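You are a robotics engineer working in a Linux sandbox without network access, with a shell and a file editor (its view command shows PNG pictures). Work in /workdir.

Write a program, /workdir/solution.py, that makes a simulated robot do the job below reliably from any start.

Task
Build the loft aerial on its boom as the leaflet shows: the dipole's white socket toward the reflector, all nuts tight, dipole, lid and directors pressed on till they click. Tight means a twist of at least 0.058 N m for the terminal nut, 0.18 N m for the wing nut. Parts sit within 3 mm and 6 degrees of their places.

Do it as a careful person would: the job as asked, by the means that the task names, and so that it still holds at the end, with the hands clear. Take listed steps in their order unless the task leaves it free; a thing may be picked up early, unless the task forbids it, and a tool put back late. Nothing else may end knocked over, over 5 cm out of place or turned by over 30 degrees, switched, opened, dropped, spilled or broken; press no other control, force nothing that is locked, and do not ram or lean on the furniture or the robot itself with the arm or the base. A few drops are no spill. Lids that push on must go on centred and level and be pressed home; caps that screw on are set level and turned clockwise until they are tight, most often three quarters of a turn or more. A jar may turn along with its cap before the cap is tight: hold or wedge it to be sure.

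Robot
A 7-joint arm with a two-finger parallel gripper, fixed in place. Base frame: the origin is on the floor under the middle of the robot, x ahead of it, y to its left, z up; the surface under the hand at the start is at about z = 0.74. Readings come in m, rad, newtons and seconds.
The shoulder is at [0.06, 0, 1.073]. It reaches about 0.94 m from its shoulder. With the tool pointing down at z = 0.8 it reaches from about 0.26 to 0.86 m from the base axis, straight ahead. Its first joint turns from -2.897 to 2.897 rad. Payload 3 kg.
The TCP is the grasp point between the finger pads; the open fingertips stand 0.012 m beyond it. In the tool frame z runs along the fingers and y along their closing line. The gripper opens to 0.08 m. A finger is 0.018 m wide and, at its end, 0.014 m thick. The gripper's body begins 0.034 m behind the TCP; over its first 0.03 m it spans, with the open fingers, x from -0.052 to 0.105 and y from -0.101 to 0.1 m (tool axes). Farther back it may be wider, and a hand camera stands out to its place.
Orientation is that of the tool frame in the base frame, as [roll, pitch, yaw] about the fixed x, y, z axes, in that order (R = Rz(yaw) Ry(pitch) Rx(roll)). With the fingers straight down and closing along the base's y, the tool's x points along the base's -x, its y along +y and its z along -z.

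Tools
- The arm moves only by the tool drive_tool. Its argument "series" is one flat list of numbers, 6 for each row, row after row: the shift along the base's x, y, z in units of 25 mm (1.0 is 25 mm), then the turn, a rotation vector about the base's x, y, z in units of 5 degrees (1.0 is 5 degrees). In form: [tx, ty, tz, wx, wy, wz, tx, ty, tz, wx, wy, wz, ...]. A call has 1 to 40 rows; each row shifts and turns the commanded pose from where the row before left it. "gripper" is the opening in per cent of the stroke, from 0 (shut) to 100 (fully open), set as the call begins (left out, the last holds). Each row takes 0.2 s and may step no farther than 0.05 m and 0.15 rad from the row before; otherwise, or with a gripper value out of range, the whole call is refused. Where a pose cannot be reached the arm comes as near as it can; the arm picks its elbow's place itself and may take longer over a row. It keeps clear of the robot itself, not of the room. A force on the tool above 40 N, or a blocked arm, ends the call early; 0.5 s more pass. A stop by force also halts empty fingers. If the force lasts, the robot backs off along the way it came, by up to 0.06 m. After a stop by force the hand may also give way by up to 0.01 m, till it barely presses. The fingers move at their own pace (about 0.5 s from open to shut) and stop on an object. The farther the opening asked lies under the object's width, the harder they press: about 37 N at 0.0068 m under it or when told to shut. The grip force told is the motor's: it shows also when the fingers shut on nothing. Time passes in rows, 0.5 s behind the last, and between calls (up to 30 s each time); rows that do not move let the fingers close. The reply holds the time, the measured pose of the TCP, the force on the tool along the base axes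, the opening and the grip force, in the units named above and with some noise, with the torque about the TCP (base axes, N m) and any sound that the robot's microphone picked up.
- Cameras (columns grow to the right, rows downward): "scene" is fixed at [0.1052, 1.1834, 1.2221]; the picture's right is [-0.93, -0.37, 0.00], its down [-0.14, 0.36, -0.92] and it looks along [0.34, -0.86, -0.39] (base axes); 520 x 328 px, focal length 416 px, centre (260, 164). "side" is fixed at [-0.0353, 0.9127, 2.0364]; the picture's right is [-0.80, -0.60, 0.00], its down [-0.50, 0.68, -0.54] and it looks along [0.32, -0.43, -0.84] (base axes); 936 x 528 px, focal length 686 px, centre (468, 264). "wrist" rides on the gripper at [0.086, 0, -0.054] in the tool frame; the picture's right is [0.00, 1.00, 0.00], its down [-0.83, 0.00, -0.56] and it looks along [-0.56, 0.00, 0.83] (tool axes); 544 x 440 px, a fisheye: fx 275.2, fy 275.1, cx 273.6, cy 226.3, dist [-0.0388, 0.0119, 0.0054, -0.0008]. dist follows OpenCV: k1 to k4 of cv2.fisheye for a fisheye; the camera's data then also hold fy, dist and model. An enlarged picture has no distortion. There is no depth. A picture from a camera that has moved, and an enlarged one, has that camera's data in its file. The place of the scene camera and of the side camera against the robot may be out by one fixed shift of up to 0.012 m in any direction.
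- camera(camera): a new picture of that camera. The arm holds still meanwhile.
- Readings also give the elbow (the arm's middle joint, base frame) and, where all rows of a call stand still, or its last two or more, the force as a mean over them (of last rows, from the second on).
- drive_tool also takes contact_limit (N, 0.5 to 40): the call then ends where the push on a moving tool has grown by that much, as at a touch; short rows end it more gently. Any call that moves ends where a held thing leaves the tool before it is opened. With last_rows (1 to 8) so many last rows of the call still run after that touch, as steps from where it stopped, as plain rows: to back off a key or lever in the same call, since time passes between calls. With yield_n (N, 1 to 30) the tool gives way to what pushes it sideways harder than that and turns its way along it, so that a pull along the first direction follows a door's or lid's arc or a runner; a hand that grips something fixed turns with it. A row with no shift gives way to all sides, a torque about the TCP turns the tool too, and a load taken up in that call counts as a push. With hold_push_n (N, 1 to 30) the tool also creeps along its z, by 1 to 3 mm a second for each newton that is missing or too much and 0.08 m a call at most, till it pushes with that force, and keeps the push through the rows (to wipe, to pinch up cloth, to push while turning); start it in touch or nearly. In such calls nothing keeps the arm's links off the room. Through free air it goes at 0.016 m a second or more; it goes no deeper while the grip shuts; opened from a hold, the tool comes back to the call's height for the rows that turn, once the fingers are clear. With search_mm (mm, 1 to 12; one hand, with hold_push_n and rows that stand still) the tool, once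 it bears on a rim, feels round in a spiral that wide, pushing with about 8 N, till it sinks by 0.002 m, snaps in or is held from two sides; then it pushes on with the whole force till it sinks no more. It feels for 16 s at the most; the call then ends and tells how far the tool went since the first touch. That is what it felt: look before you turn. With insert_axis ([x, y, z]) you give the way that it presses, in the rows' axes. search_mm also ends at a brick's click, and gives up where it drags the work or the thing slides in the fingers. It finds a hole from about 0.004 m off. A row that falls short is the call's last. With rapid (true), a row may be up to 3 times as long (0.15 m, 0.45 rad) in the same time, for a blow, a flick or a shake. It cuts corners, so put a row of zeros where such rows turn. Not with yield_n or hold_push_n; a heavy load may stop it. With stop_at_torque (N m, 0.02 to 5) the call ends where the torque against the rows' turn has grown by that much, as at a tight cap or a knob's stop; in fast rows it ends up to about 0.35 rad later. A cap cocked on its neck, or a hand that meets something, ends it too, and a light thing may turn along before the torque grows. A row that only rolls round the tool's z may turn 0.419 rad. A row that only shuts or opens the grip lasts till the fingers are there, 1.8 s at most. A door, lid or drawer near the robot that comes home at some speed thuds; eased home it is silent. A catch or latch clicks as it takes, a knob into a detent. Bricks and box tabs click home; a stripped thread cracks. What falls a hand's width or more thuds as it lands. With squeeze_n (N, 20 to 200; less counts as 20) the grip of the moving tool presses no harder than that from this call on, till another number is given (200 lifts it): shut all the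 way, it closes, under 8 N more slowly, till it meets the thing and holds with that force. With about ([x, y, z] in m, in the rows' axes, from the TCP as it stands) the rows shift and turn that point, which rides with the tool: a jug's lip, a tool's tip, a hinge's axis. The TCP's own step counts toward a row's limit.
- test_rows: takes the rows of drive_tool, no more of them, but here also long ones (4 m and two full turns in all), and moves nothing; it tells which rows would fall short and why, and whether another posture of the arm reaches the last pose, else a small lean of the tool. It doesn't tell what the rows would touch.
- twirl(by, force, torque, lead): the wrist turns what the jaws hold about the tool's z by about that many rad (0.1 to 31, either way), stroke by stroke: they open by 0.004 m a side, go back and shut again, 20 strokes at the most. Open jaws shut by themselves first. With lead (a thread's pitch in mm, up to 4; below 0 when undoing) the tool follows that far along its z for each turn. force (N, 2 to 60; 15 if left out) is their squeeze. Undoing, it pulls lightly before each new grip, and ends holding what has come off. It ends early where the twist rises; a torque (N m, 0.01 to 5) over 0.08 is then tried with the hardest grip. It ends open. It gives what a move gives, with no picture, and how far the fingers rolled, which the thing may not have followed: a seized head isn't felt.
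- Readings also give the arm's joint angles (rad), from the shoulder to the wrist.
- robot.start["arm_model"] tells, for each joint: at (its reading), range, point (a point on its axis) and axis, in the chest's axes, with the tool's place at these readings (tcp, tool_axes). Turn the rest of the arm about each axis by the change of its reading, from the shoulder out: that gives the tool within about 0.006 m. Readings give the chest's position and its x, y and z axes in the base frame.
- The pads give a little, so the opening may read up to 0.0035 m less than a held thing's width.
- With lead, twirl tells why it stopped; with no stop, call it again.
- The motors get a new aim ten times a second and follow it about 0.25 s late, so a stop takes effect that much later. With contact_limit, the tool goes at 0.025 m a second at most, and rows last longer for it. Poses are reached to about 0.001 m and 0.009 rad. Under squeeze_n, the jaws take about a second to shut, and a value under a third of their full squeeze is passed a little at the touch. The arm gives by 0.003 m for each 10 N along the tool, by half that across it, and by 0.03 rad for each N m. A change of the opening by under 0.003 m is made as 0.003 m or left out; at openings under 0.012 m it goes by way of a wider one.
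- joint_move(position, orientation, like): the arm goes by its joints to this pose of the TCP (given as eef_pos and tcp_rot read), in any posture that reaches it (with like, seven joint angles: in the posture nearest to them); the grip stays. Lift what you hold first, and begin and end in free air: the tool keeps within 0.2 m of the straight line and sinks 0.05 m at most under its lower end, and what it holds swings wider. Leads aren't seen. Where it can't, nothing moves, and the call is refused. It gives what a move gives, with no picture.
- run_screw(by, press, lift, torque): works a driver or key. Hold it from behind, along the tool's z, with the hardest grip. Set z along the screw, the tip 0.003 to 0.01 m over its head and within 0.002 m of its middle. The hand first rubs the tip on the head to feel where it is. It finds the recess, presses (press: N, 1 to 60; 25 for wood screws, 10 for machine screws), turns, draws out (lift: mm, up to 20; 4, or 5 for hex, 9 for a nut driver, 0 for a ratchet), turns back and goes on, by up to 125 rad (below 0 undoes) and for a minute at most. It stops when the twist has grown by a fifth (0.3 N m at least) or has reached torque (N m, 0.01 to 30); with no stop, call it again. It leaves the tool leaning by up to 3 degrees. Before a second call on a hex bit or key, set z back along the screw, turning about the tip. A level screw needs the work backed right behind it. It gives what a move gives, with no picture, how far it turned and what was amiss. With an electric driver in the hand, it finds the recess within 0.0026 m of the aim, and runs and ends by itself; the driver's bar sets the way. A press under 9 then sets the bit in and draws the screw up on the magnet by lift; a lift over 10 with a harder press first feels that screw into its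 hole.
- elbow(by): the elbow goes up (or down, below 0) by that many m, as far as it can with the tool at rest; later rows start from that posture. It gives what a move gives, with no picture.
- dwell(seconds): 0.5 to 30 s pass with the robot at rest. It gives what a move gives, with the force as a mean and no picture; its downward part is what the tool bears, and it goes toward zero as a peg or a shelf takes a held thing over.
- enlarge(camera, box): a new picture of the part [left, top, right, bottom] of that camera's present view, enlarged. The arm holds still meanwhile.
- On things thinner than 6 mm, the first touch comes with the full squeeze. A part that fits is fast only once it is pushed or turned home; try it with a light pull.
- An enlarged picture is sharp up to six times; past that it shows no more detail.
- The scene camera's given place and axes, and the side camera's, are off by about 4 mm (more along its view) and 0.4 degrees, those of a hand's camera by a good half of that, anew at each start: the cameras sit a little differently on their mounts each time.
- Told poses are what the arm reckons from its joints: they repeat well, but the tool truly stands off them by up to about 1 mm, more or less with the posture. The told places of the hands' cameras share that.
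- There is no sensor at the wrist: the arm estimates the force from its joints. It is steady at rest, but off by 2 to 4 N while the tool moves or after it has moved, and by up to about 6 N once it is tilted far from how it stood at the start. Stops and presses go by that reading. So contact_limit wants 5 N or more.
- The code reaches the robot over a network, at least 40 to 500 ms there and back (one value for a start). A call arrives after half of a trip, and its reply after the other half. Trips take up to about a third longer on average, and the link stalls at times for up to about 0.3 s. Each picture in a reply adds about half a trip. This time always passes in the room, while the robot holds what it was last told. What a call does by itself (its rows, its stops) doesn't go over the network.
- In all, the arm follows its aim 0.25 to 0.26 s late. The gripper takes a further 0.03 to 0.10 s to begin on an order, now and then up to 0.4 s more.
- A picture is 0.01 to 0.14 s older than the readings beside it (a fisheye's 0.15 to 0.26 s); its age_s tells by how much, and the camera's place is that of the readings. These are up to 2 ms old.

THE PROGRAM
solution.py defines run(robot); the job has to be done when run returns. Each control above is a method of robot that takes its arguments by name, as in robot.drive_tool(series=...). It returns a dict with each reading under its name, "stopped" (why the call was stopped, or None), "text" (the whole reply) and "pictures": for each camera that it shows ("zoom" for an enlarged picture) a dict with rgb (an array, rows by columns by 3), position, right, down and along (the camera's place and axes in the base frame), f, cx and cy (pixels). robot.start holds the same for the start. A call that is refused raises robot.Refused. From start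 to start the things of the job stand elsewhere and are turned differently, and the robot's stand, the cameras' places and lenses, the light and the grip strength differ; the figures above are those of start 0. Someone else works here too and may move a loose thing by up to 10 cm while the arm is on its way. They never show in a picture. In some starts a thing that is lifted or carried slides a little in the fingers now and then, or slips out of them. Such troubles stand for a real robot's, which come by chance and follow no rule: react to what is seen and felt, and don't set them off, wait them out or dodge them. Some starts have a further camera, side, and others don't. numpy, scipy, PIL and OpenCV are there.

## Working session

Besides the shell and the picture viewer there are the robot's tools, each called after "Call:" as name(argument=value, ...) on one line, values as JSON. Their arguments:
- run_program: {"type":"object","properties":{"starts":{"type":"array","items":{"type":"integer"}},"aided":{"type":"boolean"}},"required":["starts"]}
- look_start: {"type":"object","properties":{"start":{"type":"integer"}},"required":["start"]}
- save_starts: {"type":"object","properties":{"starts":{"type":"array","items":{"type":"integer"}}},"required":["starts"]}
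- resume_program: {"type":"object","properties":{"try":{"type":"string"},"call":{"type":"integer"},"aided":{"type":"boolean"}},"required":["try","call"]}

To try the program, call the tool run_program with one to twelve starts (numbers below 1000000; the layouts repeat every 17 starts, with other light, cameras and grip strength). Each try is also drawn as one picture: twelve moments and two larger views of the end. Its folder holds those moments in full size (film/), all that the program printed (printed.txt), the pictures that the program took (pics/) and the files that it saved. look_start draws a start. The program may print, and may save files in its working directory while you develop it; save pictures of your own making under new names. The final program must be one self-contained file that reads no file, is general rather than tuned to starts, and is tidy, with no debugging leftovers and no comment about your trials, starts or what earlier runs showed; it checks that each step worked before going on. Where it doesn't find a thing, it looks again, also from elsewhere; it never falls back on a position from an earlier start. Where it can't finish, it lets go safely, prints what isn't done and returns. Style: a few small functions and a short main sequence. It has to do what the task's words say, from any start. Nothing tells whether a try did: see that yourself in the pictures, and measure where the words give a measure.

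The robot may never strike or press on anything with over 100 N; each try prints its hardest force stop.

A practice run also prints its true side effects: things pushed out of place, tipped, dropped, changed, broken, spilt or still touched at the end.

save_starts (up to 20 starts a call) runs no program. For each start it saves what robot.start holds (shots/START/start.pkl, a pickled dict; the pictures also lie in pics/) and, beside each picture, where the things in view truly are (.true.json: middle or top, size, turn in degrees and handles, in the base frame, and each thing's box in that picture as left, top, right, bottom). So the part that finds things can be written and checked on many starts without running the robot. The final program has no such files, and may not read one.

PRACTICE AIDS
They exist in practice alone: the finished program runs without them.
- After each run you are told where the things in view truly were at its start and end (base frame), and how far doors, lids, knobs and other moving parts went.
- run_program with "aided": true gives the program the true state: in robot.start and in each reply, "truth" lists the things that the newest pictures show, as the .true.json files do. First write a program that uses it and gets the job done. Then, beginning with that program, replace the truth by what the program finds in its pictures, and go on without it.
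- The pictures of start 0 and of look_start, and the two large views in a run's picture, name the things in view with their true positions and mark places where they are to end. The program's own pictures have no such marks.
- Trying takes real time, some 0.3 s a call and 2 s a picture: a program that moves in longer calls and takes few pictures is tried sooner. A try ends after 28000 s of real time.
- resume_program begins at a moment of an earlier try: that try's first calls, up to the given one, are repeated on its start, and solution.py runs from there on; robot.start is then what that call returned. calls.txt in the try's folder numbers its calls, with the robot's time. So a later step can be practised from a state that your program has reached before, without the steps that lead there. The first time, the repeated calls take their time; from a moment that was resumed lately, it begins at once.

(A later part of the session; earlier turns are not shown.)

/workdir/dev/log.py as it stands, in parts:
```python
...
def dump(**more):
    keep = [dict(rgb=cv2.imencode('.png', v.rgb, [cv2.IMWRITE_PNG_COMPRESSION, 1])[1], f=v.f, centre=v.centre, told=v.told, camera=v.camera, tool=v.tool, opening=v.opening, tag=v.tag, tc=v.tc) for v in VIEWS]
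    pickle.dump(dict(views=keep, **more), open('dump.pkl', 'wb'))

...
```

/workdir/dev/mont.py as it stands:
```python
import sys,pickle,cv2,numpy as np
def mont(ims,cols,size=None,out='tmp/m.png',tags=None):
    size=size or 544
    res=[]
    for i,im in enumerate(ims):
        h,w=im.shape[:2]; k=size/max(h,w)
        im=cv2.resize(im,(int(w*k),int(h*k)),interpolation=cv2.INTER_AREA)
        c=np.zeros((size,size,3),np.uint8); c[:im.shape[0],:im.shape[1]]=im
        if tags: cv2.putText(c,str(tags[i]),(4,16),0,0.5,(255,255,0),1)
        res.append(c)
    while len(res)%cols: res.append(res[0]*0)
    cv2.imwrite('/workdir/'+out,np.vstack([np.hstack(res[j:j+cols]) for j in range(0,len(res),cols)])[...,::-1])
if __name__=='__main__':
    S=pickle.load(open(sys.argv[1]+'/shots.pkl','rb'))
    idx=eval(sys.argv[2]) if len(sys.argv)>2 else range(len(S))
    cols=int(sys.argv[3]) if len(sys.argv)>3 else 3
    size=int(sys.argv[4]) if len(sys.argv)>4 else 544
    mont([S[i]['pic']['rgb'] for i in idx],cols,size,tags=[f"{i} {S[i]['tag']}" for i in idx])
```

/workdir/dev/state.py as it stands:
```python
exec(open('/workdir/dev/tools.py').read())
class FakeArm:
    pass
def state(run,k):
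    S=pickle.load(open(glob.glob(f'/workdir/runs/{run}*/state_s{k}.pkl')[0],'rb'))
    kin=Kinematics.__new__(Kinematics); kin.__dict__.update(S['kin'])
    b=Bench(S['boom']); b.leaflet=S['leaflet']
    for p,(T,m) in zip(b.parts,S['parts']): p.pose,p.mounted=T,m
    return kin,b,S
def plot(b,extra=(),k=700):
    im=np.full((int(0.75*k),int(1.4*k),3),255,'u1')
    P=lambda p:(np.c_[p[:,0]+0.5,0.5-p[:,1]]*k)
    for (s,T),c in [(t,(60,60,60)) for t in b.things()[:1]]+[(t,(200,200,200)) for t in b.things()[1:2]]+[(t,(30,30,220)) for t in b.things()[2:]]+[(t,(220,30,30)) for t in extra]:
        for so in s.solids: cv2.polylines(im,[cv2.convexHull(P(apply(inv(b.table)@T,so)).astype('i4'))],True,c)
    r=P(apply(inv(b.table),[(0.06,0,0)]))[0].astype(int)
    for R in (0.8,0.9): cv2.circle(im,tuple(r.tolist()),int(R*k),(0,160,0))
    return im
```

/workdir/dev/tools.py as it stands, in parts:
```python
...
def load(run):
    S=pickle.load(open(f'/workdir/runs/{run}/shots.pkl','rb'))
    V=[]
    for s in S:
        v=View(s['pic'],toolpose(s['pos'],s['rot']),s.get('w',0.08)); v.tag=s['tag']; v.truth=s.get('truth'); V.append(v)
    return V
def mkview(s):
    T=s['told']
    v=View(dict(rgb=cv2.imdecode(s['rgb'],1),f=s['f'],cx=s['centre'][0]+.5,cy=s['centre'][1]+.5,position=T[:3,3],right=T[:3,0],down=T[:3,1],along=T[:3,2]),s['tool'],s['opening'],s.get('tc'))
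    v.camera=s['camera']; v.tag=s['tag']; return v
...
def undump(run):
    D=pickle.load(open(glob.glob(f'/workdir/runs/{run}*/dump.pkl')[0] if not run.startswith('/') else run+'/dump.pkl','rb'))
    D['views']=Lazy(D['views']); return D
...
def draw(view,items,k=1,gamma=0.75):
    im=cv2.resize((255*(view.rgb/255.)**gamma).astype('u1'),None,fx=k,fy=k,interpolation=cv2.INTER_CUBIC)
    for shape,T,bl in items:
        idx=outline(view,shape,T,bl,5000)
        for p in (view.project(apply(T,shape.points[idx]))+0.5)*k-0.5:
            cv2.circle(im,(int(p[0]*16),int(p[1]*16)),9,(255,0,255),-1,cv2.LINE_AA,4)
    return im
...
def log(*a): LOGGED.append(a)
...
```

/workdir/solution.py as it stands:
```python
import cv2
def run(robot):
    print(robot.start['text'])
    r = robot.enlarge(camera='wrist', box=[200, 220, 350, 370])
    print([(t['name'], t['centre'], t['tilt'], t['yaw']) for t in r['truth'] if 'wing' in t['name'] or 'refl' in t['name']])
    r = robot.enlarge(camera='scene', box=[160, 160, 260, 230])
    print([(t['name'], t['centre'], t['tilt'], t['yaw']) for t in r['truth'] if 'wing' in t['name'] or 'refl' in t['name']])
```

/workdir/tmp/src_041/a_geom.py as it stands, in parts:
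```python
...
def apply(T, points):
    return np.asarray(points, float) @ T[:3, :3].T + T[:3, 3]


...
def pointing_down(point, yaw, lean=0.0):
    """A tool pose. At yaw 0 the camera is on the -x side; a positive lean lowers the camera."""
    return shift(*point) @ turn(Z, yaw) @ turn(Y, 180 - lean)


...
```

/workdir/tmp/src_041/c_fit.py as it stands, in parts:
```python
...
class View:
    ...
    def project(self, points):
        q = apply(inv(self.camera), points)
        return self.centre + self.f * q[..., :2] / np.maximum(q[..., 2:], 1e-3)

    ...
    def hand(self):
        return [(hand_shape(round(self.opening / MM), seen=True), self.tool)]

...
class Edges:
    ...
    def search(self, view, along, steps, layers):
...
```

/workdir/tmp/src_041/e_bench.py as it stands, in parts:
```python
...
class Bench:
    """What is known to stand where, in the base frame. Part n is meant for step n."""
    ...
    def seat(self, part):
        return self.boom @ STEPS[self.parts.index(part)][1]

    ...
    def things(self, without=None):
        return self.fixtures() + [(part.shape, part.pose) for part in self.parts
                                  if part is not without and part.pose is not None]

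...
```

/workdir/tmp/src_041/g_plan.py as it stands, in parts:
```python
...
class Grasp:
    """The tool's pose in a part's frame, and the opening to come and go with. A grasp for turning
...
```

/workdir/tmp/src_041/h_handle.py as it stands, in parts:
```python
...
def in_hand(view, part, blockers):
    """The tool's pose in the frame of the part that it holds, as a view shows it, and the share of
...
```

Call:
resume_program(try="041_start297", call=276, aided=true)

```text
start 297: the program ran to its end; ended at 616 s after 2 calls; force stops 8, the hardest at 60 N; side effects: none; picture: runs/042_start297/film.png
truly, at the start (base frame, m): matching board middle [0.323, 0.602, 0.747], turned 74.0 degrees; reflector screen middle [-0.023, 0.831, 0.785], turned 154.0 degrees; long director middle [0.614, 0.141, 0.75], turned 165.0 degrees; long director middle [0.824, 0.354, 0.75], turned 115.0 degrees; medium director middle [0.456, 0.088, 0.75], turned 54.0 degrees; medium director middle [0.256, 0.446, 0.75], turned 9.0 degrees; short director middle [0.514, 0.221, 0.75], turned 139.0 degrees; short director middle [0.554, 0.384, 0.75], turned 151.0 degrees; short director middle [0.36, 0.283, 0.75], turned -155.0 degrees; folded dipole middle [0.051, 0.724, 0.758], turned 141.0 degrees; terminal nut middle [0.084, 0.506, 0.747], turned -14.0 degrees; terminal nut middle [0.488, 0.264, 0.747], turned 113.0 degrees; junction lid middle [0.214, 0.713, 0.755], turned 43.0 degrees; wing nut middle [0.093, 0.583, 0.747], turned -84.0 degrees
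truly, at the end (base frame, m): matching board middle [0.705, 0.167, 0.747], turned 34.0 degrees; reflector screen middle [0.293, 0.661, 0.785], turned -146.0 degrees; long director middle [0.614, 0.141, 0.75], turned 165.0 degrees; long director middle [0.824, 0.354, 0.75], turned 115.0 degrees; medium director middle [0.456, 0.088, 0.75], turned 54.0 degrees; medium director middle [0.675, 0.253, 0.75], turned 89.0 degrees; short director middle [0.514, 0.221, 0.75], turned 139.0 degrees; short director middle [0.554, 0.384, 0.75], turned 151.0 degrees; short director middle [0.36, 0.283, 0.75], turned -155.0 degrees; folded dipole middle [0.051, 0.724, 0.758], turned 141.0 degrees; terminal nut middle [0.706, 0.282, 0.749], turned -121.0 degrees; terminal nut middle [0.561, 0.194, 0.747], turned 133.0 degrees; junction lid middle [0.493, 0.494, 0.755], turned 44.0 degrees; wing nut middle [0.619, 0.335, 0.749], turned -145.0 degrees; capacitor carton middle [-0.193, 0.885, 0.755], turned -42.0 degrees; splitter middle [-0.14, 0.932, 0.75], turned -47.0 degrees
time: 615.6
eef_pos: [-0.0695, 0.7897, 0.8086]
tcp_rot: [-3.051, -0.085, -0.782]
contact_force: [1.6, -0.2, 1.7]
mean force: [0.6, -0.22, 1.87]
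wrist_torque: [-0.07, 0.05, -0.02]
gripper_width: 0.0
grip_force: 26.2
joint angles: [1.766, 1.33, -0.016, 0.585, -0.113, 1.248, -0.564]
elbow: [-0.0019, 0.3209, 1.0679]
joints allow a turn about the tool's z of: [2.618, -3.142]
chest position: [-0.0001, -0.0, 1.0731]
chest axes: [[1.0, 0.0, 0.0], [0.0, 1.0, 0.0], [0.0, 0.0, 1.0]]
stops so far: 8, the hardest at 60 N
[('reflector screen', [0.293, 0.661, 0.785], 0, -146.0), ('wing nut', [0.619, 0.335, 0.749], 0, -145.0)]
[('reflector screen', [0.293, 0.661, 0.785], 0, -146.0), ('wing nut', [0.619, 0.335, 0.749], 0, -145.0)]
```

```bash
cd /workdir && cp tmp/final_041.py solution.py && python3 - <<'EOF'
import glob,sys,cv2,json
sys.path.insert(0,'dev')
from mont import mont
F=sorted(glob.glob('runs/041_start297/pics/*_zoom.png'),key=lambda f:int(f.split('/')[-1].split('_')[0]))
print(F[42:47])
mont([cv2.imread(f)[...,::-1] for f in F[42:46]],2,640,tags=[f[-12:] for f in F[42:46]])
print(open(F[44].replace('png','json')).read())
EOF
```

```text
['runs/041_start297/pics/299_zoom.png', 'runs/041_start297/pics/304_zoom.png', 'runs/041_start297/pics/313_zoom.png', 'runs/041_start297/pics/411_zoom.png', 'runs/041_start297/pics/415_zoom.png']
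{"position": [0.2406, 0.5635, 0.9191], "right": [-0.7054, -0.7088, 0.0017], "down": [-0.5865, 0.5851, 0.56], "along": [-0.398, 0.3941, -0.8285], "f": 586.0, "cx": 275.6, "cy": 216.6, "age_s": 0.162}
```

View /workdir/tmp/m.png

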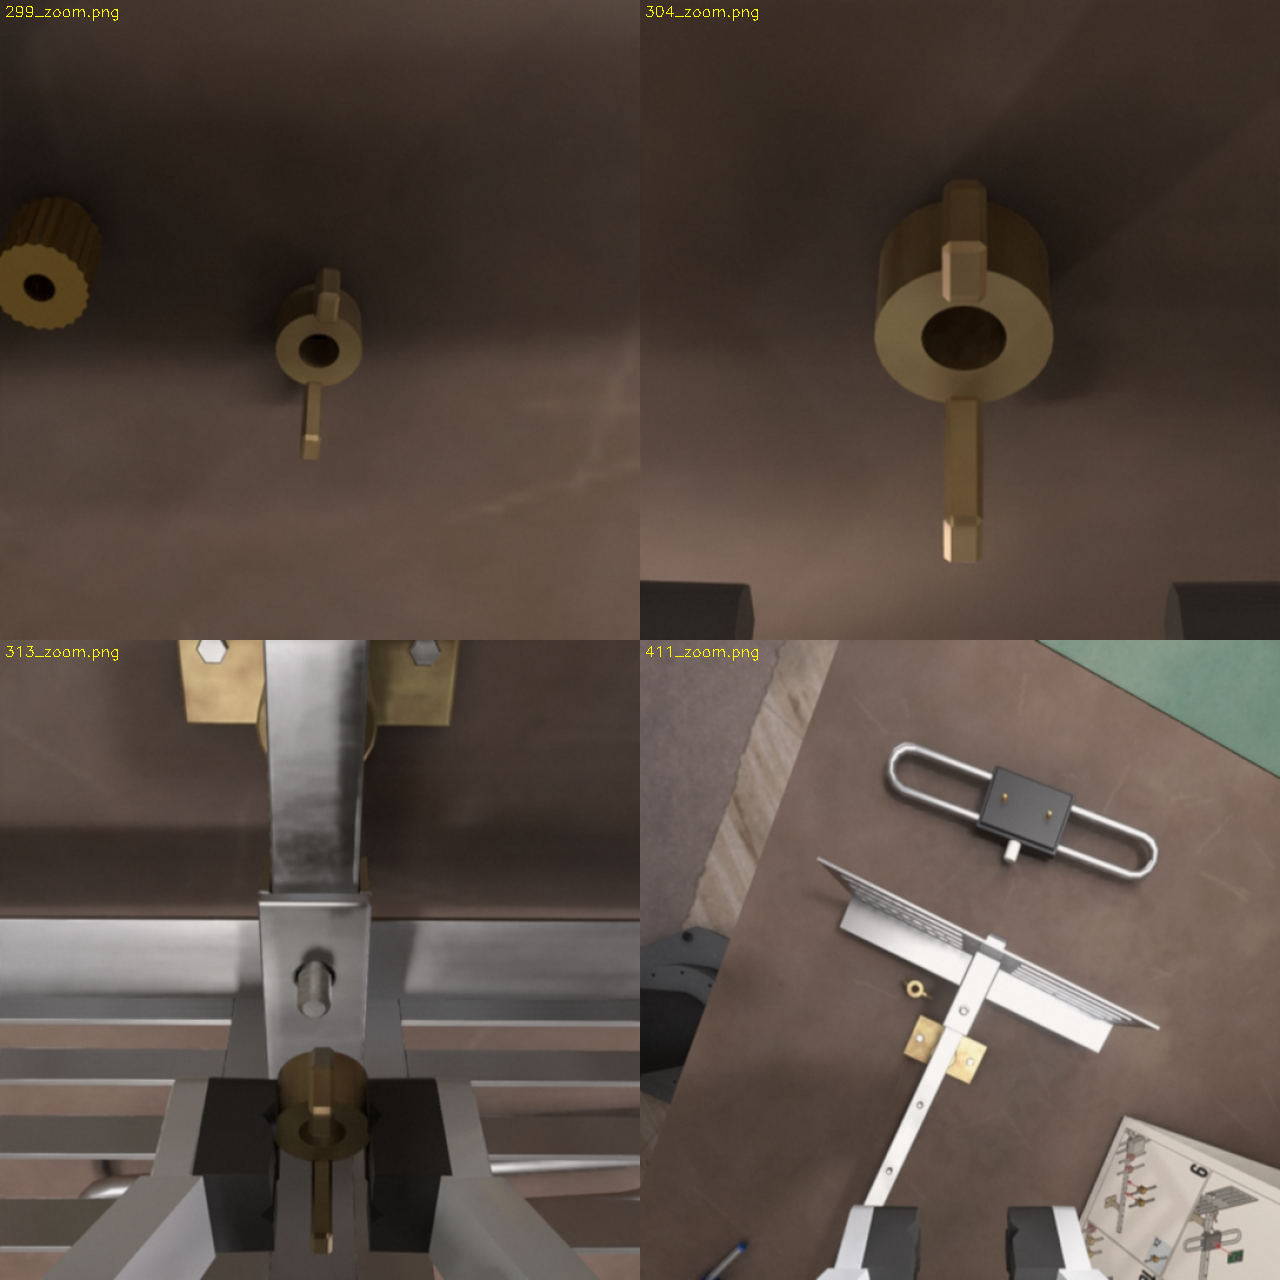

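```bash
cd /workdir && python3 - <<'EOF'
import glob,re
import numpy as np
for d in sorted(glob.glob('runs/03[6-9]_*')+glob.glob('runs/040_*')):
    try: L=open(d+'/log.txt').read().split('\n')
    except: continue
    for i,l in enumerate(L):
        if not l.startswith('in hand') or 'wing' not in l: continue
        j=next((j for j in range(i,len(L)) if L[j].startswith(('seated','TROUBLE'))),len(L)-1)
        B=L[i:j+1]
        f=lambda s:[round(float(x),1) for x in re.findall(r'-?\d+\.?\d*',s)]
        ih=re.findall(r'\[[^\]\[]*\]',l)
        wh=next((x for x in B if 'where' in x),'')
        fi=next((x for x in B if 'search_mm' in x),'')
        k=B.index(fi) if fi else 0
        t=lambda x:float(x.split()[1])
        z=lambda x:float(re.search(r' p \[.*?, .*?, (.*?)\]',x)[1])
        roll=next((x for x in B[k+1:] if 'hold_push_n' in x),'')
        print(d[-3:],l.split()[5][:4],f(ih[0]),'where',f(wh),'t',round(t(fi)-t(B[k-1]),1) if fi else '', 'dz',round((z(roll)-z(fi))*1000,1) if roll else '', 'stops',sum('contact_limit' in x and 'stopped' in x for x in B[k:]), next((x.strip()[-2:] for x in B if 'tight after' in x),B[-1][:50]), (re.search(r'stopped in row \d+: (.{18})',fi) or [0,''])[1], re.findall(r'first touch[^\']*',fi)[0][-40:] if 'first touch' in fi else '')
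EOF
```

```text
235 0.66 [-1.1, -0.1, -1.2] where [-0.3, 0.2, 7.5] t 5.7 dz -0.3 stops 0 12 it sank and bears  first touch: [0.0, -0.0001, -0.0001]
236 0.67 [-1.8, 0.6, -1.3] where [-0.5, 0.3, 7.5] t 7.7 dz -0.4 stops 0 12 it sank and bears  first touch: [-0.0001, 0.0, 0.0]
237 0.63 [-0.7, 0.2, -1.2] where [-0.9, 0.3, 8.0] t 5.3 dz -0.7 stops 0 12 it sank and bears  first touch: [-0.0001, -0.0001, 0.0]
239 0.62 [-1.4, 0.2, -1.7] where [-1.7, -0.5, 8.0] t 6.1 dz -0.2 stops 1 12 it sank and bears  first touch: [-0.0012, 0.0009, -0.0013]
240 0.61 [-1.7, 0.1, -1.8] where [1.7, -1.6, 8.2] t 6.3 dz -0.5 stops 0 12 it sank and bears  first touch: [-0.0002, 0.0021, -0.0011]
241 0.65 [-0.4, -0.1, -0.9] where [0.8, 0.7, 7.7] t 14.0 dz -0.5 stops 0 12 it sank and bears  first touch: [0.0001, 0.0, 0.0001]
242 0.62 [-1.6, 0.4, -1.2] where [0.6, -0.6, 8.4] t 5.1 dz -0.4 stops 0 12 it sank and bears  first touch: [0.0008, -0.0009, -0.0001]
243 0.61 [-1.9, -0.2, -1.6] where [-0.8, -1.1, 8.2] t 6.0 dz -0.6 stops 0 12 it sank and bears  first touch: [-0.0015, -0.0005, -0.0015]
244 0.65 [-1.5, 0.5, -1.4] where [-0.1, -0.7, 8.3] t 6.0 dz -0.2 stops 0 12 it sank and bears  first touch: [-0.0001, -0.0001, 0.0001]
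245 0.68 [-1.1, 0.3, -1.5] where [0.7, -0.3, 8.1] t 5.2 dz -0.5 stops 0 12 it sank and bears  first touch: [0.0, -0.0001, -0.0001]
246 0.24 [0.7, -0.1, 0.7] where [] t  dz  stops 0 TROUBLE the wing nut has shifted in the fingers  
246 0.67 [-0.3, -0.3, -0.7] where [-0.7, 1.0, 7.9] t 5.2 dz -0.5 stops 0 12 it sank and bears  first touch: [0.0, 0.0, 0.0]
247 0.66 [-1.4, 0.2, -1.3] where [0.2, -0.4, 8.2] t 4.4 dz -0.8 stops 0 12 it sank and bears  first touch: [-0.0001, -0.0001, 0.0]
249 0.63 [-0.3, -0.3, -0.8] where [-0.6, 0.5, 7.4] t 5.1 dz -0.5 stops 0 12 it sank and bears  first touch: [0.0002, 0.0009, -0.0014]
250 0.71 [-0.6, -0.6, -1.3] where [0.0, -0.8, 8.0] t 5.9 dz -0.7 stops 0 12 it sank and bears  first touch: [-0.0001, -0.0001, -0.0001]
251 0.25 [0.3, -0.1, -0.3] where [] t  dz  stops 0 TROUBLE the wing nut has shifted in the fingers  
251 0.66 [0.0, 0.3, -0.7] where [-0.3, 1.1, 8.4] t 4.3 dz -0.5 stops 0 12 it sank and bears  first touch: [0.0, 0.0, -0.0001]
252 0.68 [-1.4, 0.1, -1.2] where [-1.4, 1.4, 7.6] t 5.9 dz -0.5 stops 0 12 it sank and bears  first touch: [0.0001, 0.0024, -0.0013]
257 0.69 [-1.3, -0.2, -0.7] where [1.1, 0.5, 7.8] t 5.3 dz -0.6 stops 0 12 it sank and bears  first touch: [0.0, -0.0001, -0.0001]
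258 0.23 [-0.7, -0.1, -0.8] where [] t  dz  stops 0 TROUBLE the wing nut has shifted in the fingers  
258 0.69 [-1.1, 0.1, -1.1] where [0.7, 0.8, 7.6] t 10.3 dz -0.5 stops 0 12 it sank and bears  first touch: [0.0, 0.0, -0.0001]
259 0.63 [-1.2, -0.7, -1.1] where [-0.3, -1.1, 7.3] t 5.7 dz -0.6 stops 0 12 it sank and bears  first touch: [-0.0001, -0.0001, -0.0001]
260 0.59 [-2.1, -0.4, -1.5] where [0.9, -0.4, 8.4] t 4.9 dz -0.4 stops 0 12 it sank and bears  first touch: [-0.0005, 0.0004, -0.0012]
262 0.64 [-0.4, 0.2, -1.1] where [0.4, 0.8, 7.9] t 8.6 dz -1.0 stops 0 12 it sank and bears  first touch: [-0.0001, 0.0, -0.0002]
265 0.65 [-1.4, 0.6, -1.4] where [-0.4, 0.7, 8.2] t 5.9 dz -0.8 stops 0 12 it sank and bears  first touch: [0.0, -0.0001, -0.0001]
266 0.62 [-1.8, -0.4, -1.4] where [0.0, -1.5, 8.5] t 5.3 dz -0.5 stops 0 12 it sank and bears  first touch: [-0.0001, 0.0, 0.0]
267 0.70 [-0.4, -0.0, -1.4] where [-0.9, 0.9, 7.6] t 5.6 dz -0.6 stops 1 12 it sank and bears  first touch: [-0.0002, 0.0011, -0.0012]
270 0.68 [-0.1, 0.2, -1.2] where [-1.1, 1.2, 8.6] t 3.1 dz -0.5 stops 0 12 the force on the t first touch: [0.001, 0.001, -0.0009]
271 0.62 [-0.3, -0.1, -1.1] where [-0.8, 0.9, 8.2] t 3.9 dz -0.5 stops 0 12 it sank and bears  first touch: [0.0, 0.0, 0.0]
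272 0.62 [-1.1, 0.5, -1.3] where [0.3, 0.3, 8.0] t 4.7 dz -0.3 stops 0 12 it sank and bears  first touch: [0.0, -0.0001, 0.0]
273 0.65 [-0.2, -0.3, -0.9] where [0.4, 2.2, 7.8] t 17.4 dz -0.4 stops 0 12  first touch: [-0.0016, -0.0017, -0.0012]
274 0.62 [-1.5, 0.4, -1.1] where [-0.2, 0.5, 8.0] t 7.7 dz -0.6 stops 0 12 it sank and bears  first touch: [-0.0001, 0.0, -0.0001]
275 0.70 [-1.1, -0.3, -1.2] where [-1.2, -0.6, 7.7] t 5.8 dz -0.4 stops 0 12 it sank and bears  first touch: [0.0, -0.0001, 0.0]
276 0.62 [-2.0, 0.2, -1.8] where [-1.2, -0.0, 8.9] t 5.6 dz -0.3 stops 0 12 it sank and bears  first touch: [0.0, 0.0, 0.0]
277 0.62 [-1.1, -0.2, -1.4] where [-1.8, 0.4, 8.0] t 11.8 dz -0.3 stops 0 12 it sank and bears  first touch: [-0.0014, 0.0009, -0.001]
278 0.69 [-0.1, 0.4, -0.7] where [-0.8, 1.3, 8.3] t 5.3 dz -0.8 stops 0 12 it sank and bears  first touch: [0.0, -0.0001, -0.0001]
279 0.68 [-1.5, 0.2, -1.3] where [-0.3, -1.6, 8.7] t 1.2 dz -0.5 stops 0 12 the force on the t 
280 0.63 [-1.0, 0.0, -1.2] where [-2.5, 1.3, 8.1] t 5.6 dz -0.3 stops 0 12 it sank and bears  first touch: [-0.0006, 0.0022, -0.0005]
281 0.66 [0.1, 0.0, -0.8] where [-1.0, 1.2, 8.5] t 5.3 dz -0.5 stops 0 12 it sank and bears  first touch: [-0.0001, -0.0006, -0.0001]
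282 0.63 [-1.1, 0.2, -1.3] where [-3.3, 0.9, 7.9] t 7.1 dz -0.5 stops 0 12 it sank and bears  first touch: [-0.001, 0.0023, -0.0013]
283 0.70 [-0.8, -0.3, -0.7] where [-0.8, 0.6, 8.7] t 6.0 dz -0.6 stops 0 12 it sank and bears  first touch: [-0.0001, 0.0001, -0.0002]
284 0.64 [-0.8, -0.3, -0.6] where [-0.1, 0.8, 7.8] t 5.3 dz -0.3 stops 0 12 it sank and bears  first touch: [0.0, 0.0, 0.0]
285 0.65 [-0.1, -0.2, -0.6] where [-1.1, 1.4, 7.9] t 4.1 dz -0.5 stops 0 12 it sank and bears  first touch: [0.001, 0.0004, -0.0008]
```

```bash
cd /workdir && cat > dev/t_wn.py <<'EOF'
exec(open('/workdir/dev/state.py').read())
import re,os
def cases():
    if os.path.exists('tmp/wn.pkl'): return pickle.load(open('tmp/wn.pkl','rb'))
    out=[]
    for d in sorted(glob.glob('runs/03[6-9]_*')+glob.glob('runs/040_*')):
        try: L=open(d+'/log.txt').read().split('\n')
        except: continue
        for i,l in enumerate(L):
            if not l.startswith('in hand') or 'wing' not in l or float(l.split()[5])<0.5: continue
            ih=[np.array(eval(x)) for x in re.findall(r'\[[^\]\[]*\]',l)[:3]]
            raw=undump(d[5:])['views'].raw; S=pickle.load(open(d+'/state_s1.pkl','rb'))
            so=next(x for x in L[i::-1] if x.startswith('standoff'))
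            roll=next(x for x in L[i:] if "'hold_push_n': 4" in x)
            out.append(dict(run=d[-3:],view=raw[int(l.split()[2])],so=raw[int(so.split()[1])],ih=ih,S=S,lines=L[i-12:i+14]))
    pickle.dump(out,open('tmp/wn.pkl','wb')); return out
C=cases()
def setup(c):
    b=Bench(c['S']['boom']); b.leaflet=c['S']['leaflet']; b.parts[0].pose=b.seat(b.parts[0]); b.parts[0].mounted=True
    p=b.parts[1]; h=WING_NUT.holds[0]
    p.grasp=Grasp(h,pointing_down(h.point,0),0,0.007)
    return b,p,mkview(c['view'])
if __name__=='__main__' and len(sys.argv)>1:
    ims=[];tags=[]
    for c in C[int(sys.argv[1])::7][:6]:
        b,p,v=setup(c); held,share=in_hand(v,p,b.things(p))
        T0=v.tool@inv(p.grasp.tool); T=v.tool@inv(held); k=3
        x,y=(v.project(apply(T0,WING_NUT.middle))*k).astype(int)
        for TT in (T0,T):
            im=draw(v,[(p.shape,TT,v.hand())],k,0.55); ims.append(im[max(0,y-230):y+230,x-230:x+230]); tags.append(c['run']+' %s'%((inv(held)@p.grasp.tool)[:3,3]*1000).round(1))
    mont(ims,4,340,tags=tags)
EOF
python3 dev/t_wn.py 1
```

```text
Traceback (most recent call last):
  File "/workdir/dev/t_wn.py", line 26, in <module>
    b,p,v=setup(c); held,share=in_hand(v,p,b.things(p))
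                               ~~~~~~~^^^^^^^^^^^^^^^^^
  File "/workdir/src/h_handle.py", line 116, in in_hand
    log('in hand', len(VIEWS) - 1, part.kind.name, share, (inv(held) @ part.grasp.tool)[:3, 3] * 1000, np.degrees(rotvec(inv(held) @ part.grasp.tool)), check(part.kind, view.tool @ inv(held)), [round(f[1], 2) for f in fits] if fits[0][1] < max(f[1] for f in fits) - 0.03 else '')
                       ^^^^^
NameError: name 'VIEWS' is not defined
```

View /workdir/tmp/m.png

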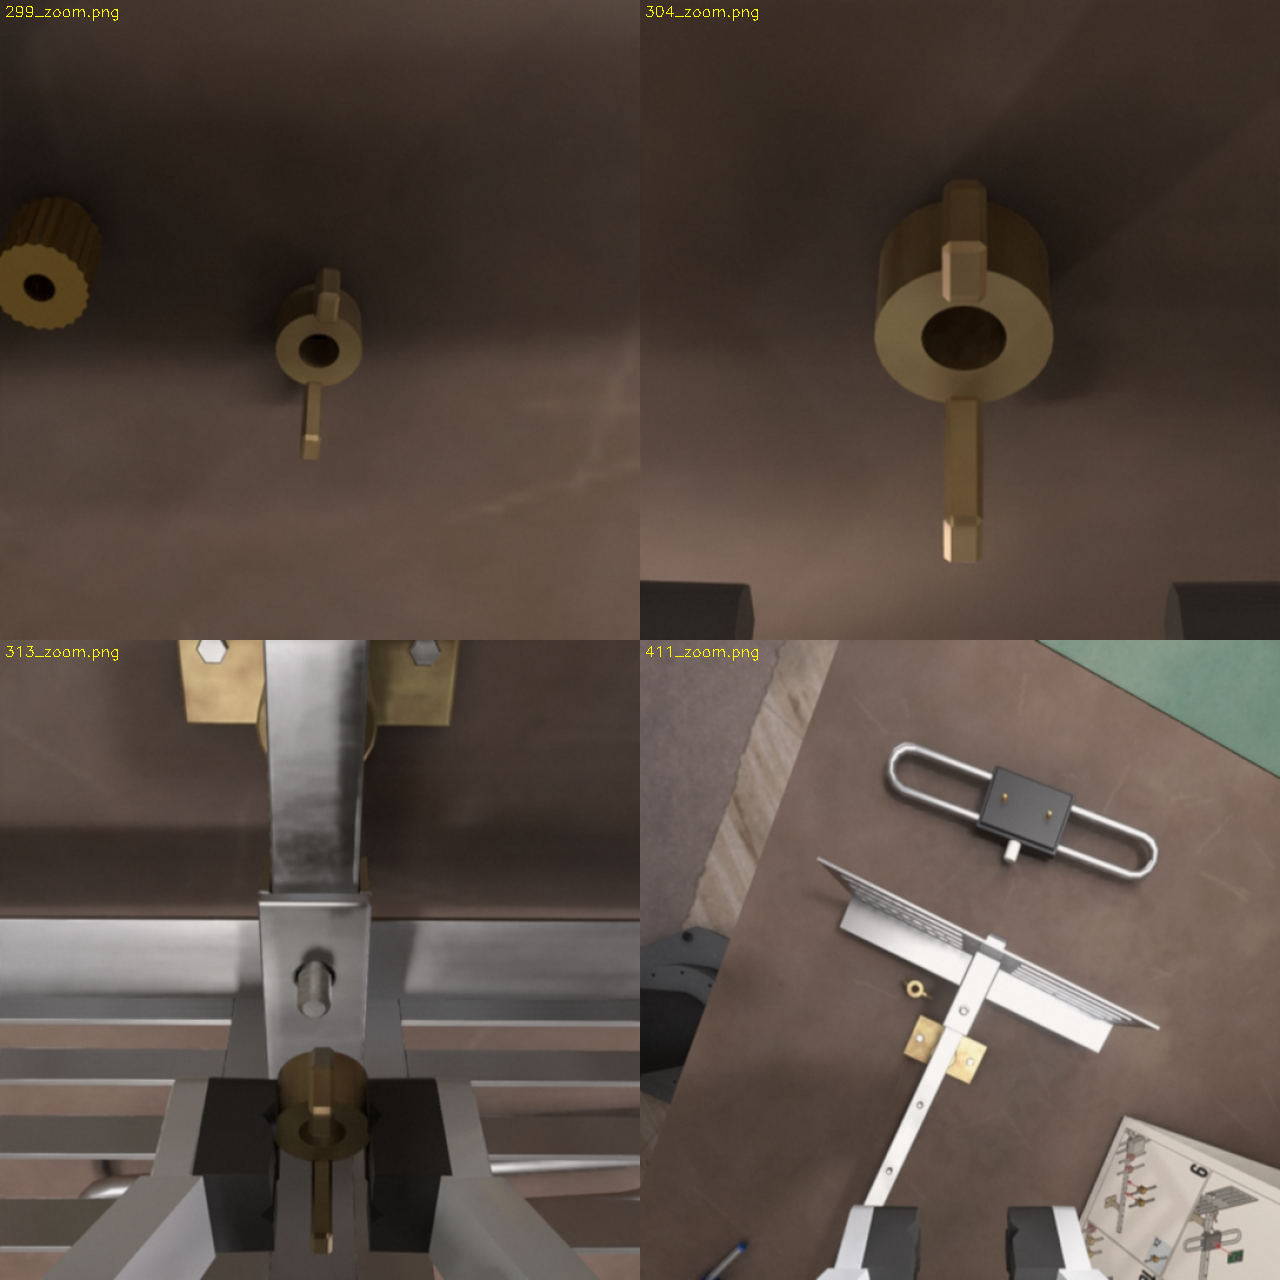

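```bash
cd /workdir && echo "VIEWS=[]" >> dev/tools.py && python3 dev/t_wn.py 1 && echo ok
```

```text
ok
```

View /workdir/tmp/m.png

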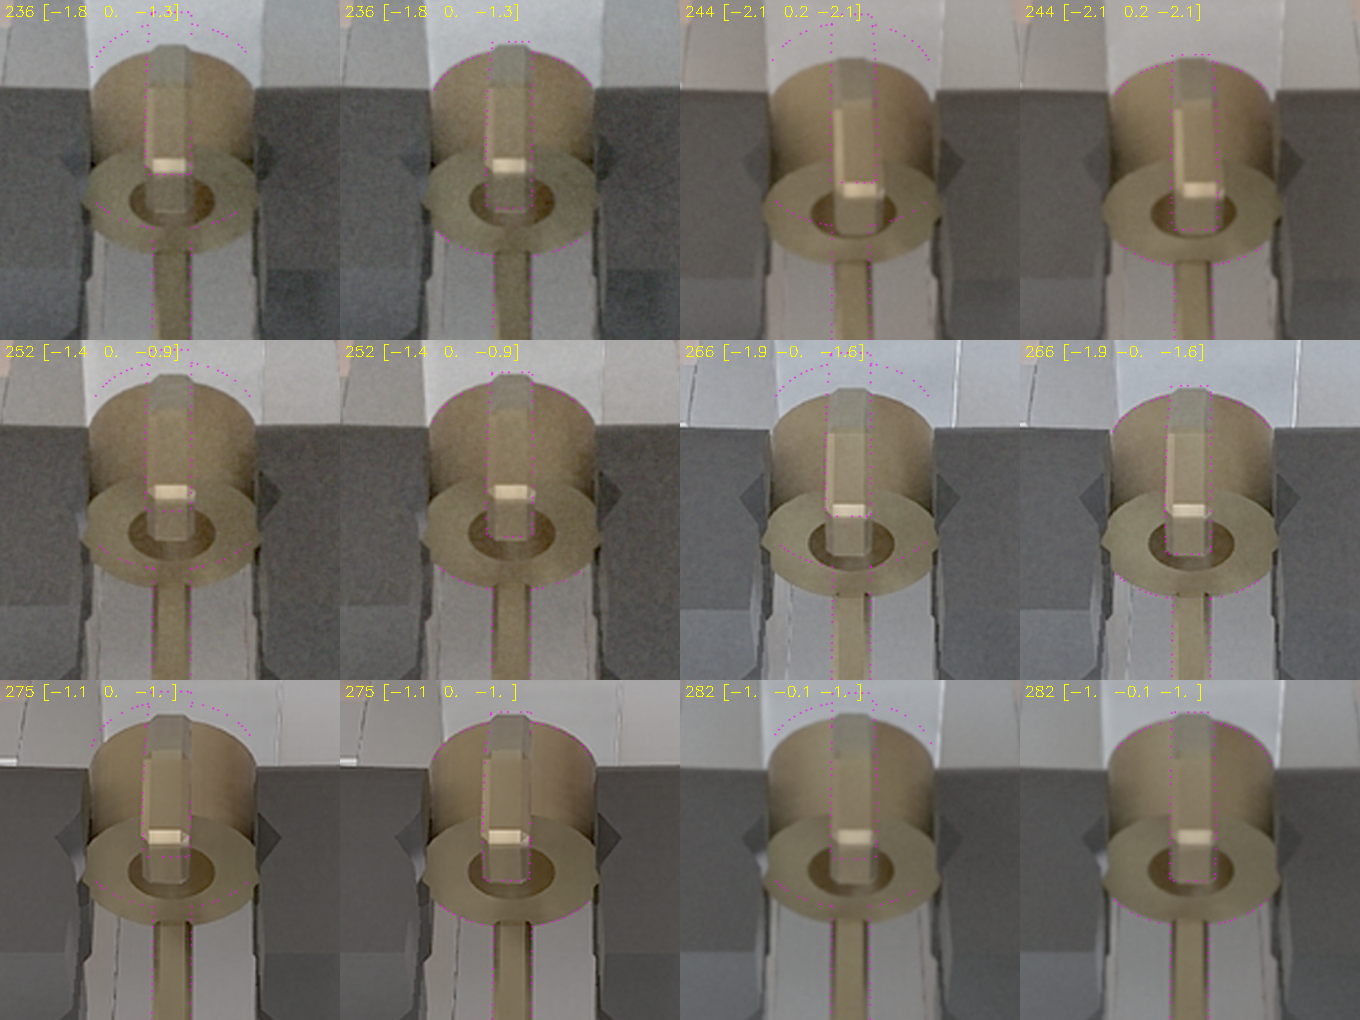

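```bash
cd /workdir && cat > tmp/a.py <<'EOF'
import sys; sys.argv=sys.argv[:1]
exec(open('dev/t_wn.py').read())
R=[]
for c in C:
    T=c['view']['tool']; d=c['ih'][2]@T[:3,:3]
    so=next(l for l in c['lines'] if l.startswith('standoff')); ds=np.array(eval(re.search(r'true d (\[.*?\])',so)[1]))@c['so']['tool'][:3,:3]
    g=next(l for l in c['lines'] if l.startswith('gripped'))
    wh=np.array(eval(next(l for l in c['lines'] if 'where' in l).split('where')[1]))
    sx=np.sign(T[:3,0]@c['S']['boom'][:3,0])
    seat=np.array(eval(re.search(r'\[.*\]',next(l for l in c['lines'] if l.startswith('seat ')))[0]))
    R.append(np.r_[c['ih'][0],d,ds,wh,seat,float(g.split()[1]),sx])
R=np.array(R); np.set_printoptions(precision=2)
print('fit xyz | est-true in tool | standoff est-true | where | seat | w, sx'); print(R.mean(0)); print(R.std(0))
print(np.corrcoef(R[:,[0,2,3,5,6,9,10,12,13]].T).round(1))
EOF
python3 tmp/a.py
```

```text
Traceback (most recent call last):
  File "/workdir/tmp/a.py", line 6, in <module>
    so=next(l for l in c['lines'] if l.startswith('standoff')); ds=np.array(eval(re.search(r'true d (\[.*?\])',so)[1]))@c['so']['tool'][:3,:3]
StopIteration
```

```bash
cd /workdir && sed -i 's/lines=L\[i-12:i+14\]/lines=[so]+L[L.index(so):i+14]/' dev/t_wn.py && rm tmp/wn.pkl && python3 tmp/a.py
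```

```text
fit xyz | est-true in tool | standoff est-true | where | seat | w, sx
[-0.99  0.03 -1.17 -1.43 -0.1  -1.03 -0.5  -0.06 -0.33 -0.43  0.27  8.05 -0.29  0.19 -1.42 12.82  1.  ]
[0.61 0.32 0.32 1.35 1.15 0.52 1.06 0.81 0.11 0.97 0.9  0.38 0.63 0.56 0.65 0.15 0.  ]
[[ 1.   0.7 -0.7  0.1 -0.8 -0.2  0.7 -0.5  0.1]
 [ 0.7  1.  -0.5  0.2 -0.5  0.   0.6 -0.3 -0.1]
 [-0.7 -0.5  1.   0.1  0.6 -0.1 -0.4  0.7  0.2]
 [ 0.1  0.2  0.1  1.  -0.1 -0.2  0.  -0.1  0.1]
 [-0.8 -0.5  0.6 -0.1  1.   0.2 -0.6  0.5 -0.1]
 [-0.2  0.  -0.1 -0.2  0.2  1.  -0.3 -0.1 -0.4]
 [ 0.7  0.6 -0.4  0.  -0.6 -0.3  1.  -0.3  0.3]
 [-0.5 -0.3  0.7 -0.1  0.5 -0.1 -0.3  1.   0. ]
 [ 0.1 -0.1  0.2  0.1 -0.1 -0.4  0.3  0.   1. ]]
```

```bash
cd /workdir && awk 'NR>=270 && NR<=335 {printf "%s:%.1f ", $1, $2-p} {p=$2}' runs/041_start297/calls.txt | fold -w 200; echo; grep -A22 -E "^in hand .* wing" runs/040_start282/log.txt | cut -c1-230 | tail -17; grep -B1 -A8 -E "contact_limit': 8.*stopped" <(grep -A60 -E "^in hand .* wing" runs/039_start267/log.txt) | cut -c1-230
```

```text
270:0.9 271:0.4 272:1.6 273:0.8 274:0.9 275:0.8 276:6.2 277:3.2 278:2.5 279:3.0 280:1.6 281:7.2 282:3.2 283:1.8 284:1.6 285:1.8 286:1.6 287:1.6 288:1.4 289:1.8 290:2.2 291:1.8 292:1.6 293:1.5 294:1.4 
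295:1.5 296:2.3 297:3.5 298:1.8 299:1.6 300:1.5 301:6.6 302:3.1 303:1.3 304:8.6 305:0.9 306:3.2 307:1.5 308:8.7 309:0.8 310:3.2 311:1.6 312:8.6 313:0.8 314:3.3 315:1.5 316:8.6 317:0.9 318:3.2 319:1.5 
320:8.8 321:0.9 322:3.2 323:1.5 324:8.6 325:0.8 326:3.5 327:1.5 328:8.6 329:0.8 330:3.4 331:1.5 332:8.7 333:0.8 334:3.2 335:1.5 
   > 585.6 drive_tool {'series': 5, 'hold_push_n': 6, 'search_mm': 3} p [0.1092, 0.6259, 0.8448] F [0.6, 0.2, 0.5] Tz 0.19 w 0.012 35.1 stopped in row 5: it sank and bears again, or is held from two sides; the commanded pose is no
   where [-3.3411, 0.9031, 7.9421]
   > 588.9 drive_tool {'series': 13, 'hold_push_n': 4} p [0.1095, 0.6258, 0.8443] F [-2.7, -2.4, 6.1] Tz 0.07 w 0.012 35.2  ['stops so far: 2, the hardest at 40 N']
   > 591.0 drive_tool {'series': 4, 'gripper': 25.0} p [0.1095, 0.6258, 0.8444] F [-1.5, -0.6, 1.3] Tz 0.12 w 0.0199 0.2  ['stops so far: 2, the hardest at 40 N']
   > 593.8 drive_tool {'series': 11} p [0.11, 0.624, 0.8614] F [-1.2, 1.1, 0.4] Tz 0.12 w 0.0199 0.1  ['stops so far: 2, the hardest at 40 N']
   > 595.3 drive_tool {'series': 3, 'contact_limit': 8} p [0.1102, 0.6243, 0.8417] F [-0.5, 1.5, 1.4] Tz 0.29 w 0.0199 0.0  ['stops so far: 2, the hardest at 40 N']
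   > 602.5 drive_tool {'series': 33, 'stop_at_torque': 0.45} p [0.1103, 0.6243, 0.8417] F [-1.4, 2.5, 1.3] Tz 0.1 w 0.0202 0.1  ['stops so far: 2, the hardest at 40 N']
   > 605.8 drive_tool {'series': 13} p [0.1103, 0.6233, 0.8631] F [-0.2, -0.1, -0.8] Tz 0.09 w 0.0199 0.0  ['stops so far: 2, the hardest at 40 N']
   > 607.3 drive_tool {'series': 3, 'contact_limit': 8} p [0.1108, 0.6236, 0.8414] F [-0.6, -0.8, 0.7] Tz 0.31 w 0.0199 0.1  ['stops so far: 2, the hardest at 40 N']
   > 615.9 drive_tool {'series': 40, 'stop_at_torque': 0.45} p [0.1102, 0.6241, 0.8415] F [-1.8, 2.3, 0.2] Tz 0.14 w 0.0202 0.5  ['stops so far: 2, the hardest at 40 N']
   > 616.8 drive_tool {'series': 1, 'stop_at_torque': 0.45} p [0.1105, 0.6234, 0.8416] F [-1.5, 1.1, -0.1] Tz 0.03 w 0.0202 0.9  ['stops so far: 2, the hardest at 40 N']
   > 620.0 drive_tool {'series': 13} p [0.11, 0.624, 0.8629] F [0.3, 0.5, 0.1] Tz 0.06 w 0.0199 0.1  ['stops so far: 2, the hardest at 40 N']
   > 621.5 drive_tool {'series': 3, 'contact_limit': 8} p [0.1102, 0.6239, 0.8411] F [-0.7, -0.1, 1.1] Tz 0.3 w 0.0199 0.0  ['stops so far: 2, the hardest at 40 N']
   > 630.1 drive_tool {'series': 40, 'stop_at_torque': 0.45} p [0.1102, 0.6237, 0.8411] F [0.1, 0.6, -0.7] Tz 0.17 w 0.0202 0.1  ['stops so far: 2, the hardest at 40 N']
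   > 631.0 drive_tool {'series': 1, 'stop_at_torque': 0.45} p [0.1098, 0.6244, 0.8412] F [-1.8, 2.5, 0.0] Tz 0.04 w 0.0202 0.9  ['stops so far: 2, the hardest at 40 N']
   > 634.2 drive_tool {'series': 13} p [0.111, 0.6241, 0.8629] F [-1.8, 1.3, 0.1] Tz 0.13 w 0.0199 0.0  ['stops so far: 2, the hardest at 40 N']
   > 635.8 drive_tool {'series': 3, 'contact_limit': 8} p [0.1106, 0.6236, 0.8414] F [-0.9, 0.6, 0.9] Tz 0.2 w 0.0199 0.0  ['stops so far: 2, the hardest at 40 N']
```

```bash
cd /workdir && cat > tmp/a.py <<'EOF'
import sys; sys.argv=sys.argv[:1]
exec(open('dev/t_wn.py').read())
R=[]
P=lambda l:np.array(eval(re.search(r' p (\[.*?\])',l)[1]))
for c in C:
    T=c['view']['tool']; B=c['S']['boom']; L=c['lines']
    k=next(i for i,l in enumerate(L) if 'search_mm' in l)
    roll=next(l for l in L if "'hold_push_n': 4" in l)
    loc=lambda p:((p-B[:3,3])@T[:3,:3])[:2]*1000
    seat=np.array(eval(re.search(r'\[.*\]',next(l for l in L if l.startswith('seat ')))[0]))
    st=[loc(P(l)) for l in L if 'stop_at_torque' in l]
    moved=np.linalg.norm(P(L[k])[:2]-P(L[k-1])[:2])*1000
    R.append(np.r_[loc(P(L[k-1])),loc(P(L[k])),loc(P(roll)),seat[:2],c['ih'][0][:2],float(re.search(r'F \[(.*?),',roll)[1])])
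    print(c['run'],R[-1][:10].round(1), re.search(r'F \[.*?\]',roll)[0])
R=np.array(R); np.set_printoptions(precision=2)
print('aimed | after search | after roll | seat offset | in hand'); print(R.mean(0)); print(R.std(0))
felt=(R[:,2:4]+R[:,4:6])/2
for name,pred in (('boom',0*felt),('seat',R[:,6:8])): print(name,(felt-pred).mean(0),(felt-pred).std(0))
for name,pred in (('boom',0*felt),('seat',R[:,6:8]),('hand',-R[:,8:10]),('both',R[:,6:8]-R[:,8:10])): print(name,(R[:,2:4]-pred).mean(0),(R[:,2:4]-pred).std(0))
EOF
python3 tmp/a.py
```

```text
235 [ 1.   0.5  0.5  0.5 -1.9  1.1  0.2  0.4 -1.1 -0.1] F [-4.4, -1.8, 4.4]
236 [ 2.4  0.6  1.8  0.6 -2.2  2.2  0.3  0.5 -1.8  0.6] F [-1.0, 5.4, 2.3]
237 [-0.7  0.8 -0.8  0.2  1.  -0.4 -0.8  0.4 -0.7  0.2] F [1.6, -6.4, 3.7]
239 [ 2.2 -0.3  0.7  0.5 -1.8  1.2  0.8  0.1 -1.4  0.2] F [-4.8, -0.5, 2.9]
240 [ 1.9  0.9  0.1 -0.5 -3.   0.3 -0.1  1.1 -1.7  0.1] F [-5.0, 2.5, 4.5]
241 [-0.5 -0.6 -0.8  0.3  1.1  0.3 -0.8 -0.4 -0.4 -0.1] F [3.7, -1.7, 2.2]
242 [ 1.2  1.2  1.9  1.  -3.1  2.2 -0.2  0.  -1.6  0.4] F [-5.6, 5.7, 4.3]
243 [ 3.1 -0.3  2.   1.  -1.5  1.8  0.9 -0.1 -1.9 -0.2] F [-6.2, 3.7, 4.2]
244 [ 2.   0.1  1.6  0.9 -1.6  1.3 -0.3  0.  -1.5  0.5] F [0.8, 5.7, 3.0]
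245 [-0.1 -0.2  0.3  0.3  1.   0.4 -1.6 -0.  -1.1  0.3] F [-0.4, -0.6, 0.6]
246 [ 1.1  0.1  0.4 -0.5 -0.5 -0.4 -0.2  0.5 -0.3 -0.3] F [-1.8, 2.0, 1.9]
247 [ 0.9 -0.5  0.8  0.1 -0.7  0.2 -0.1 -0.3 -1.4  0.2] F [0.0, 8.0, 4.9]
249 [-1.1  0.2 -1.7 -0.4 -1.3 -0.4 -1.2  0.  -0.3 -0.3] F [0.3, -1.9, 3.0]
250 [ 0.2 -0.2  0.1  0.6  0.4  0.6 -0.5 -0.2 -0.6 -0.6] F [0.7, -0.4, 4.5]
251 [-1.1  0.3 -1.3 -0.6 -1.  -0.4 -1.1  0.4  0.   0.3] F [0.7, -1.9, 2.1]
252 [ 1.8  0.9  0.1 -0.6 -2.2 -0.4 -0.3  0.7 -1.4  0.1] F [-4.1, -2.9, 2.9]
257 [ 0.9 -0.5  0.   0.2 -0.6  0.3  0.2 -0.2 -1.3 -0.2] F [-2.8, -0.3, 5.6]
258 [ 1.  -0.   0.5  0.6 -1.6  1.1  0.4 -0.  -1.1  0.1] F [-5.3, -0.2, 3.4]
259 [-0.9 -0.7 -0.7  0.7  0.3  0.5 -1.4 -0.4 -1.2 -0.7] F [1.4, -1.7, 5.3]
260 [ 2.4  0.1  1.7 -0.1 -4.   0.8  0.4  0.4 -2.1 -0.4] F [-5.6, 4.8, 2.6]
262 [-0.1  0.3 -0.8  1.3  0.6  0.8 -1.   0.4 -0.4  0.2] F [0.7, -3.4, 4.2]
265 [-0.5 -0.1 -0.8 -0.5 -0.  -0.8 -1.4  0.1 -1.4  0.6] F [2.3, -3.4, 3.3]
266 [ 2.4 -0.4  2.3  1.1 -2.   0.7  0.6 -0.3 -1.8 -0.4] F [0.0, 12.3, 2.5]
267 [-1.2  0.8 -2.1 -0.  -2.8  0.  -1.4  1.  -0.4 -0. ] F [-2.4, 0.6, 4.6]
270 [-0.2  0.2 -1.4 -0.9  0.3 -1.1 -0.3  0.4 -0.1  0.2] F [-5.7, -7.3, 4.3]
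271 [ 0.5  0.2 -0.2  0.1 -1.9  0.4 -0.2  0.8 -0.3 -0.1] F [0.3, 1.0, 4.0]
272 [-0.2  0.6  0.2 -0.8  0.7 -1.1 -1.1 -0.8 -1.1  0.5] F [-0.4, -2.8, 4.3]
273 [-1.1 -0.9 -1.2  1.2  0.6  0.7 -0.3 -1.  -0.2 -0.3] F [3.6, 3.2, 3.6]
274 [ 1.5 -0.   1.5  0.6 -2.5  1.5 -0.1  0.2 -1.5  0.4] F [-5.2, 5.9, 2.1]
275 [ 1.9 -0.   0.5  0.6 -1.5  1.   0.4 -0.1 -1.1 -0.3] F [-4.7, 1.8, 1.9]
276 [ 1.6  1.5  1.1  0.9 -1.5  1.7  0.4  0.9 -2.   0.2] F [-5.0, 3.4, 3.0]
277 [ 1.3  0.  -0.5  0.3 -1.8  0.7  0.2  0.7 -1.1 -0.2] F [-1.9, 1.0, 4.6]
278 [-0.8  0.8 -1.1 -0.7 -0.5 -0.7 -0.7  0.5 -0.1  0.4] F [1.5, 0.9, 3.3]
279 [ 0.9 -0.9  0.9  0.5  0.8  0.1 -0.2 -1.1 -1.5  0.2] F [-2.5, -3.3, 3.7]
280 [ 0.4  0.6 -1.6 -0.6 -0.2 -1.1  0.   0.5 -1.   0. ] F [0.6, -5.0, 3.8]
281 [-1.6  0.7 -1.5 -0.3 -1.4 -0.3 -0.8  0.8  0.1  0. ] F [-1.5, 1.2, 4.5]
282 [ 0.2  1.6 -2.2  0.5 -1.9  0.3 -0.1  1.3 -1.1  0.2] F [-2.7, -2.4, 6.1]
283 [ 1.3  0.8  0.   0.3 -2.1 -0.   0.   0.7 -0.8 -0.3] F [-1.6, 5.8, 4.8]
284 [ 1.5 -1.3  1.5 -0.1 -0.3  0.2  0.1 -0.8 -0.8 -0.3] F [-5.6, 4.7, 2.4]
285 [-0.7  0.5 -1.7 -0.9 -0.6 -0.8 -0.4  0.6 -0.1 -0.2] F [-2.1, -4.5, 4.7]
aimed | after search | after roll | seat offset | in hand
[ 0.62  0.18  0.01  0.19 -1.03  0.36 -0.29  0.19 -0.99  0.03 -1.75]
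[1.21 0.65 1.22 0.61 1.28 0.86 0.63 0.56 0.61 0.32 2.8 ]
boom [-0.51  0.28] [0.72 0.7 ]
seat [-0.22  0.08] [0.92 0.96]
boom [0.01 0.19] [1.22 0.61]
seat [ 0.3  -0.01] [1.   0.93]
hand [-0.98  0.22] [0.87 0.66]
both [-0.69  0.02] [0.81 0.93]
```

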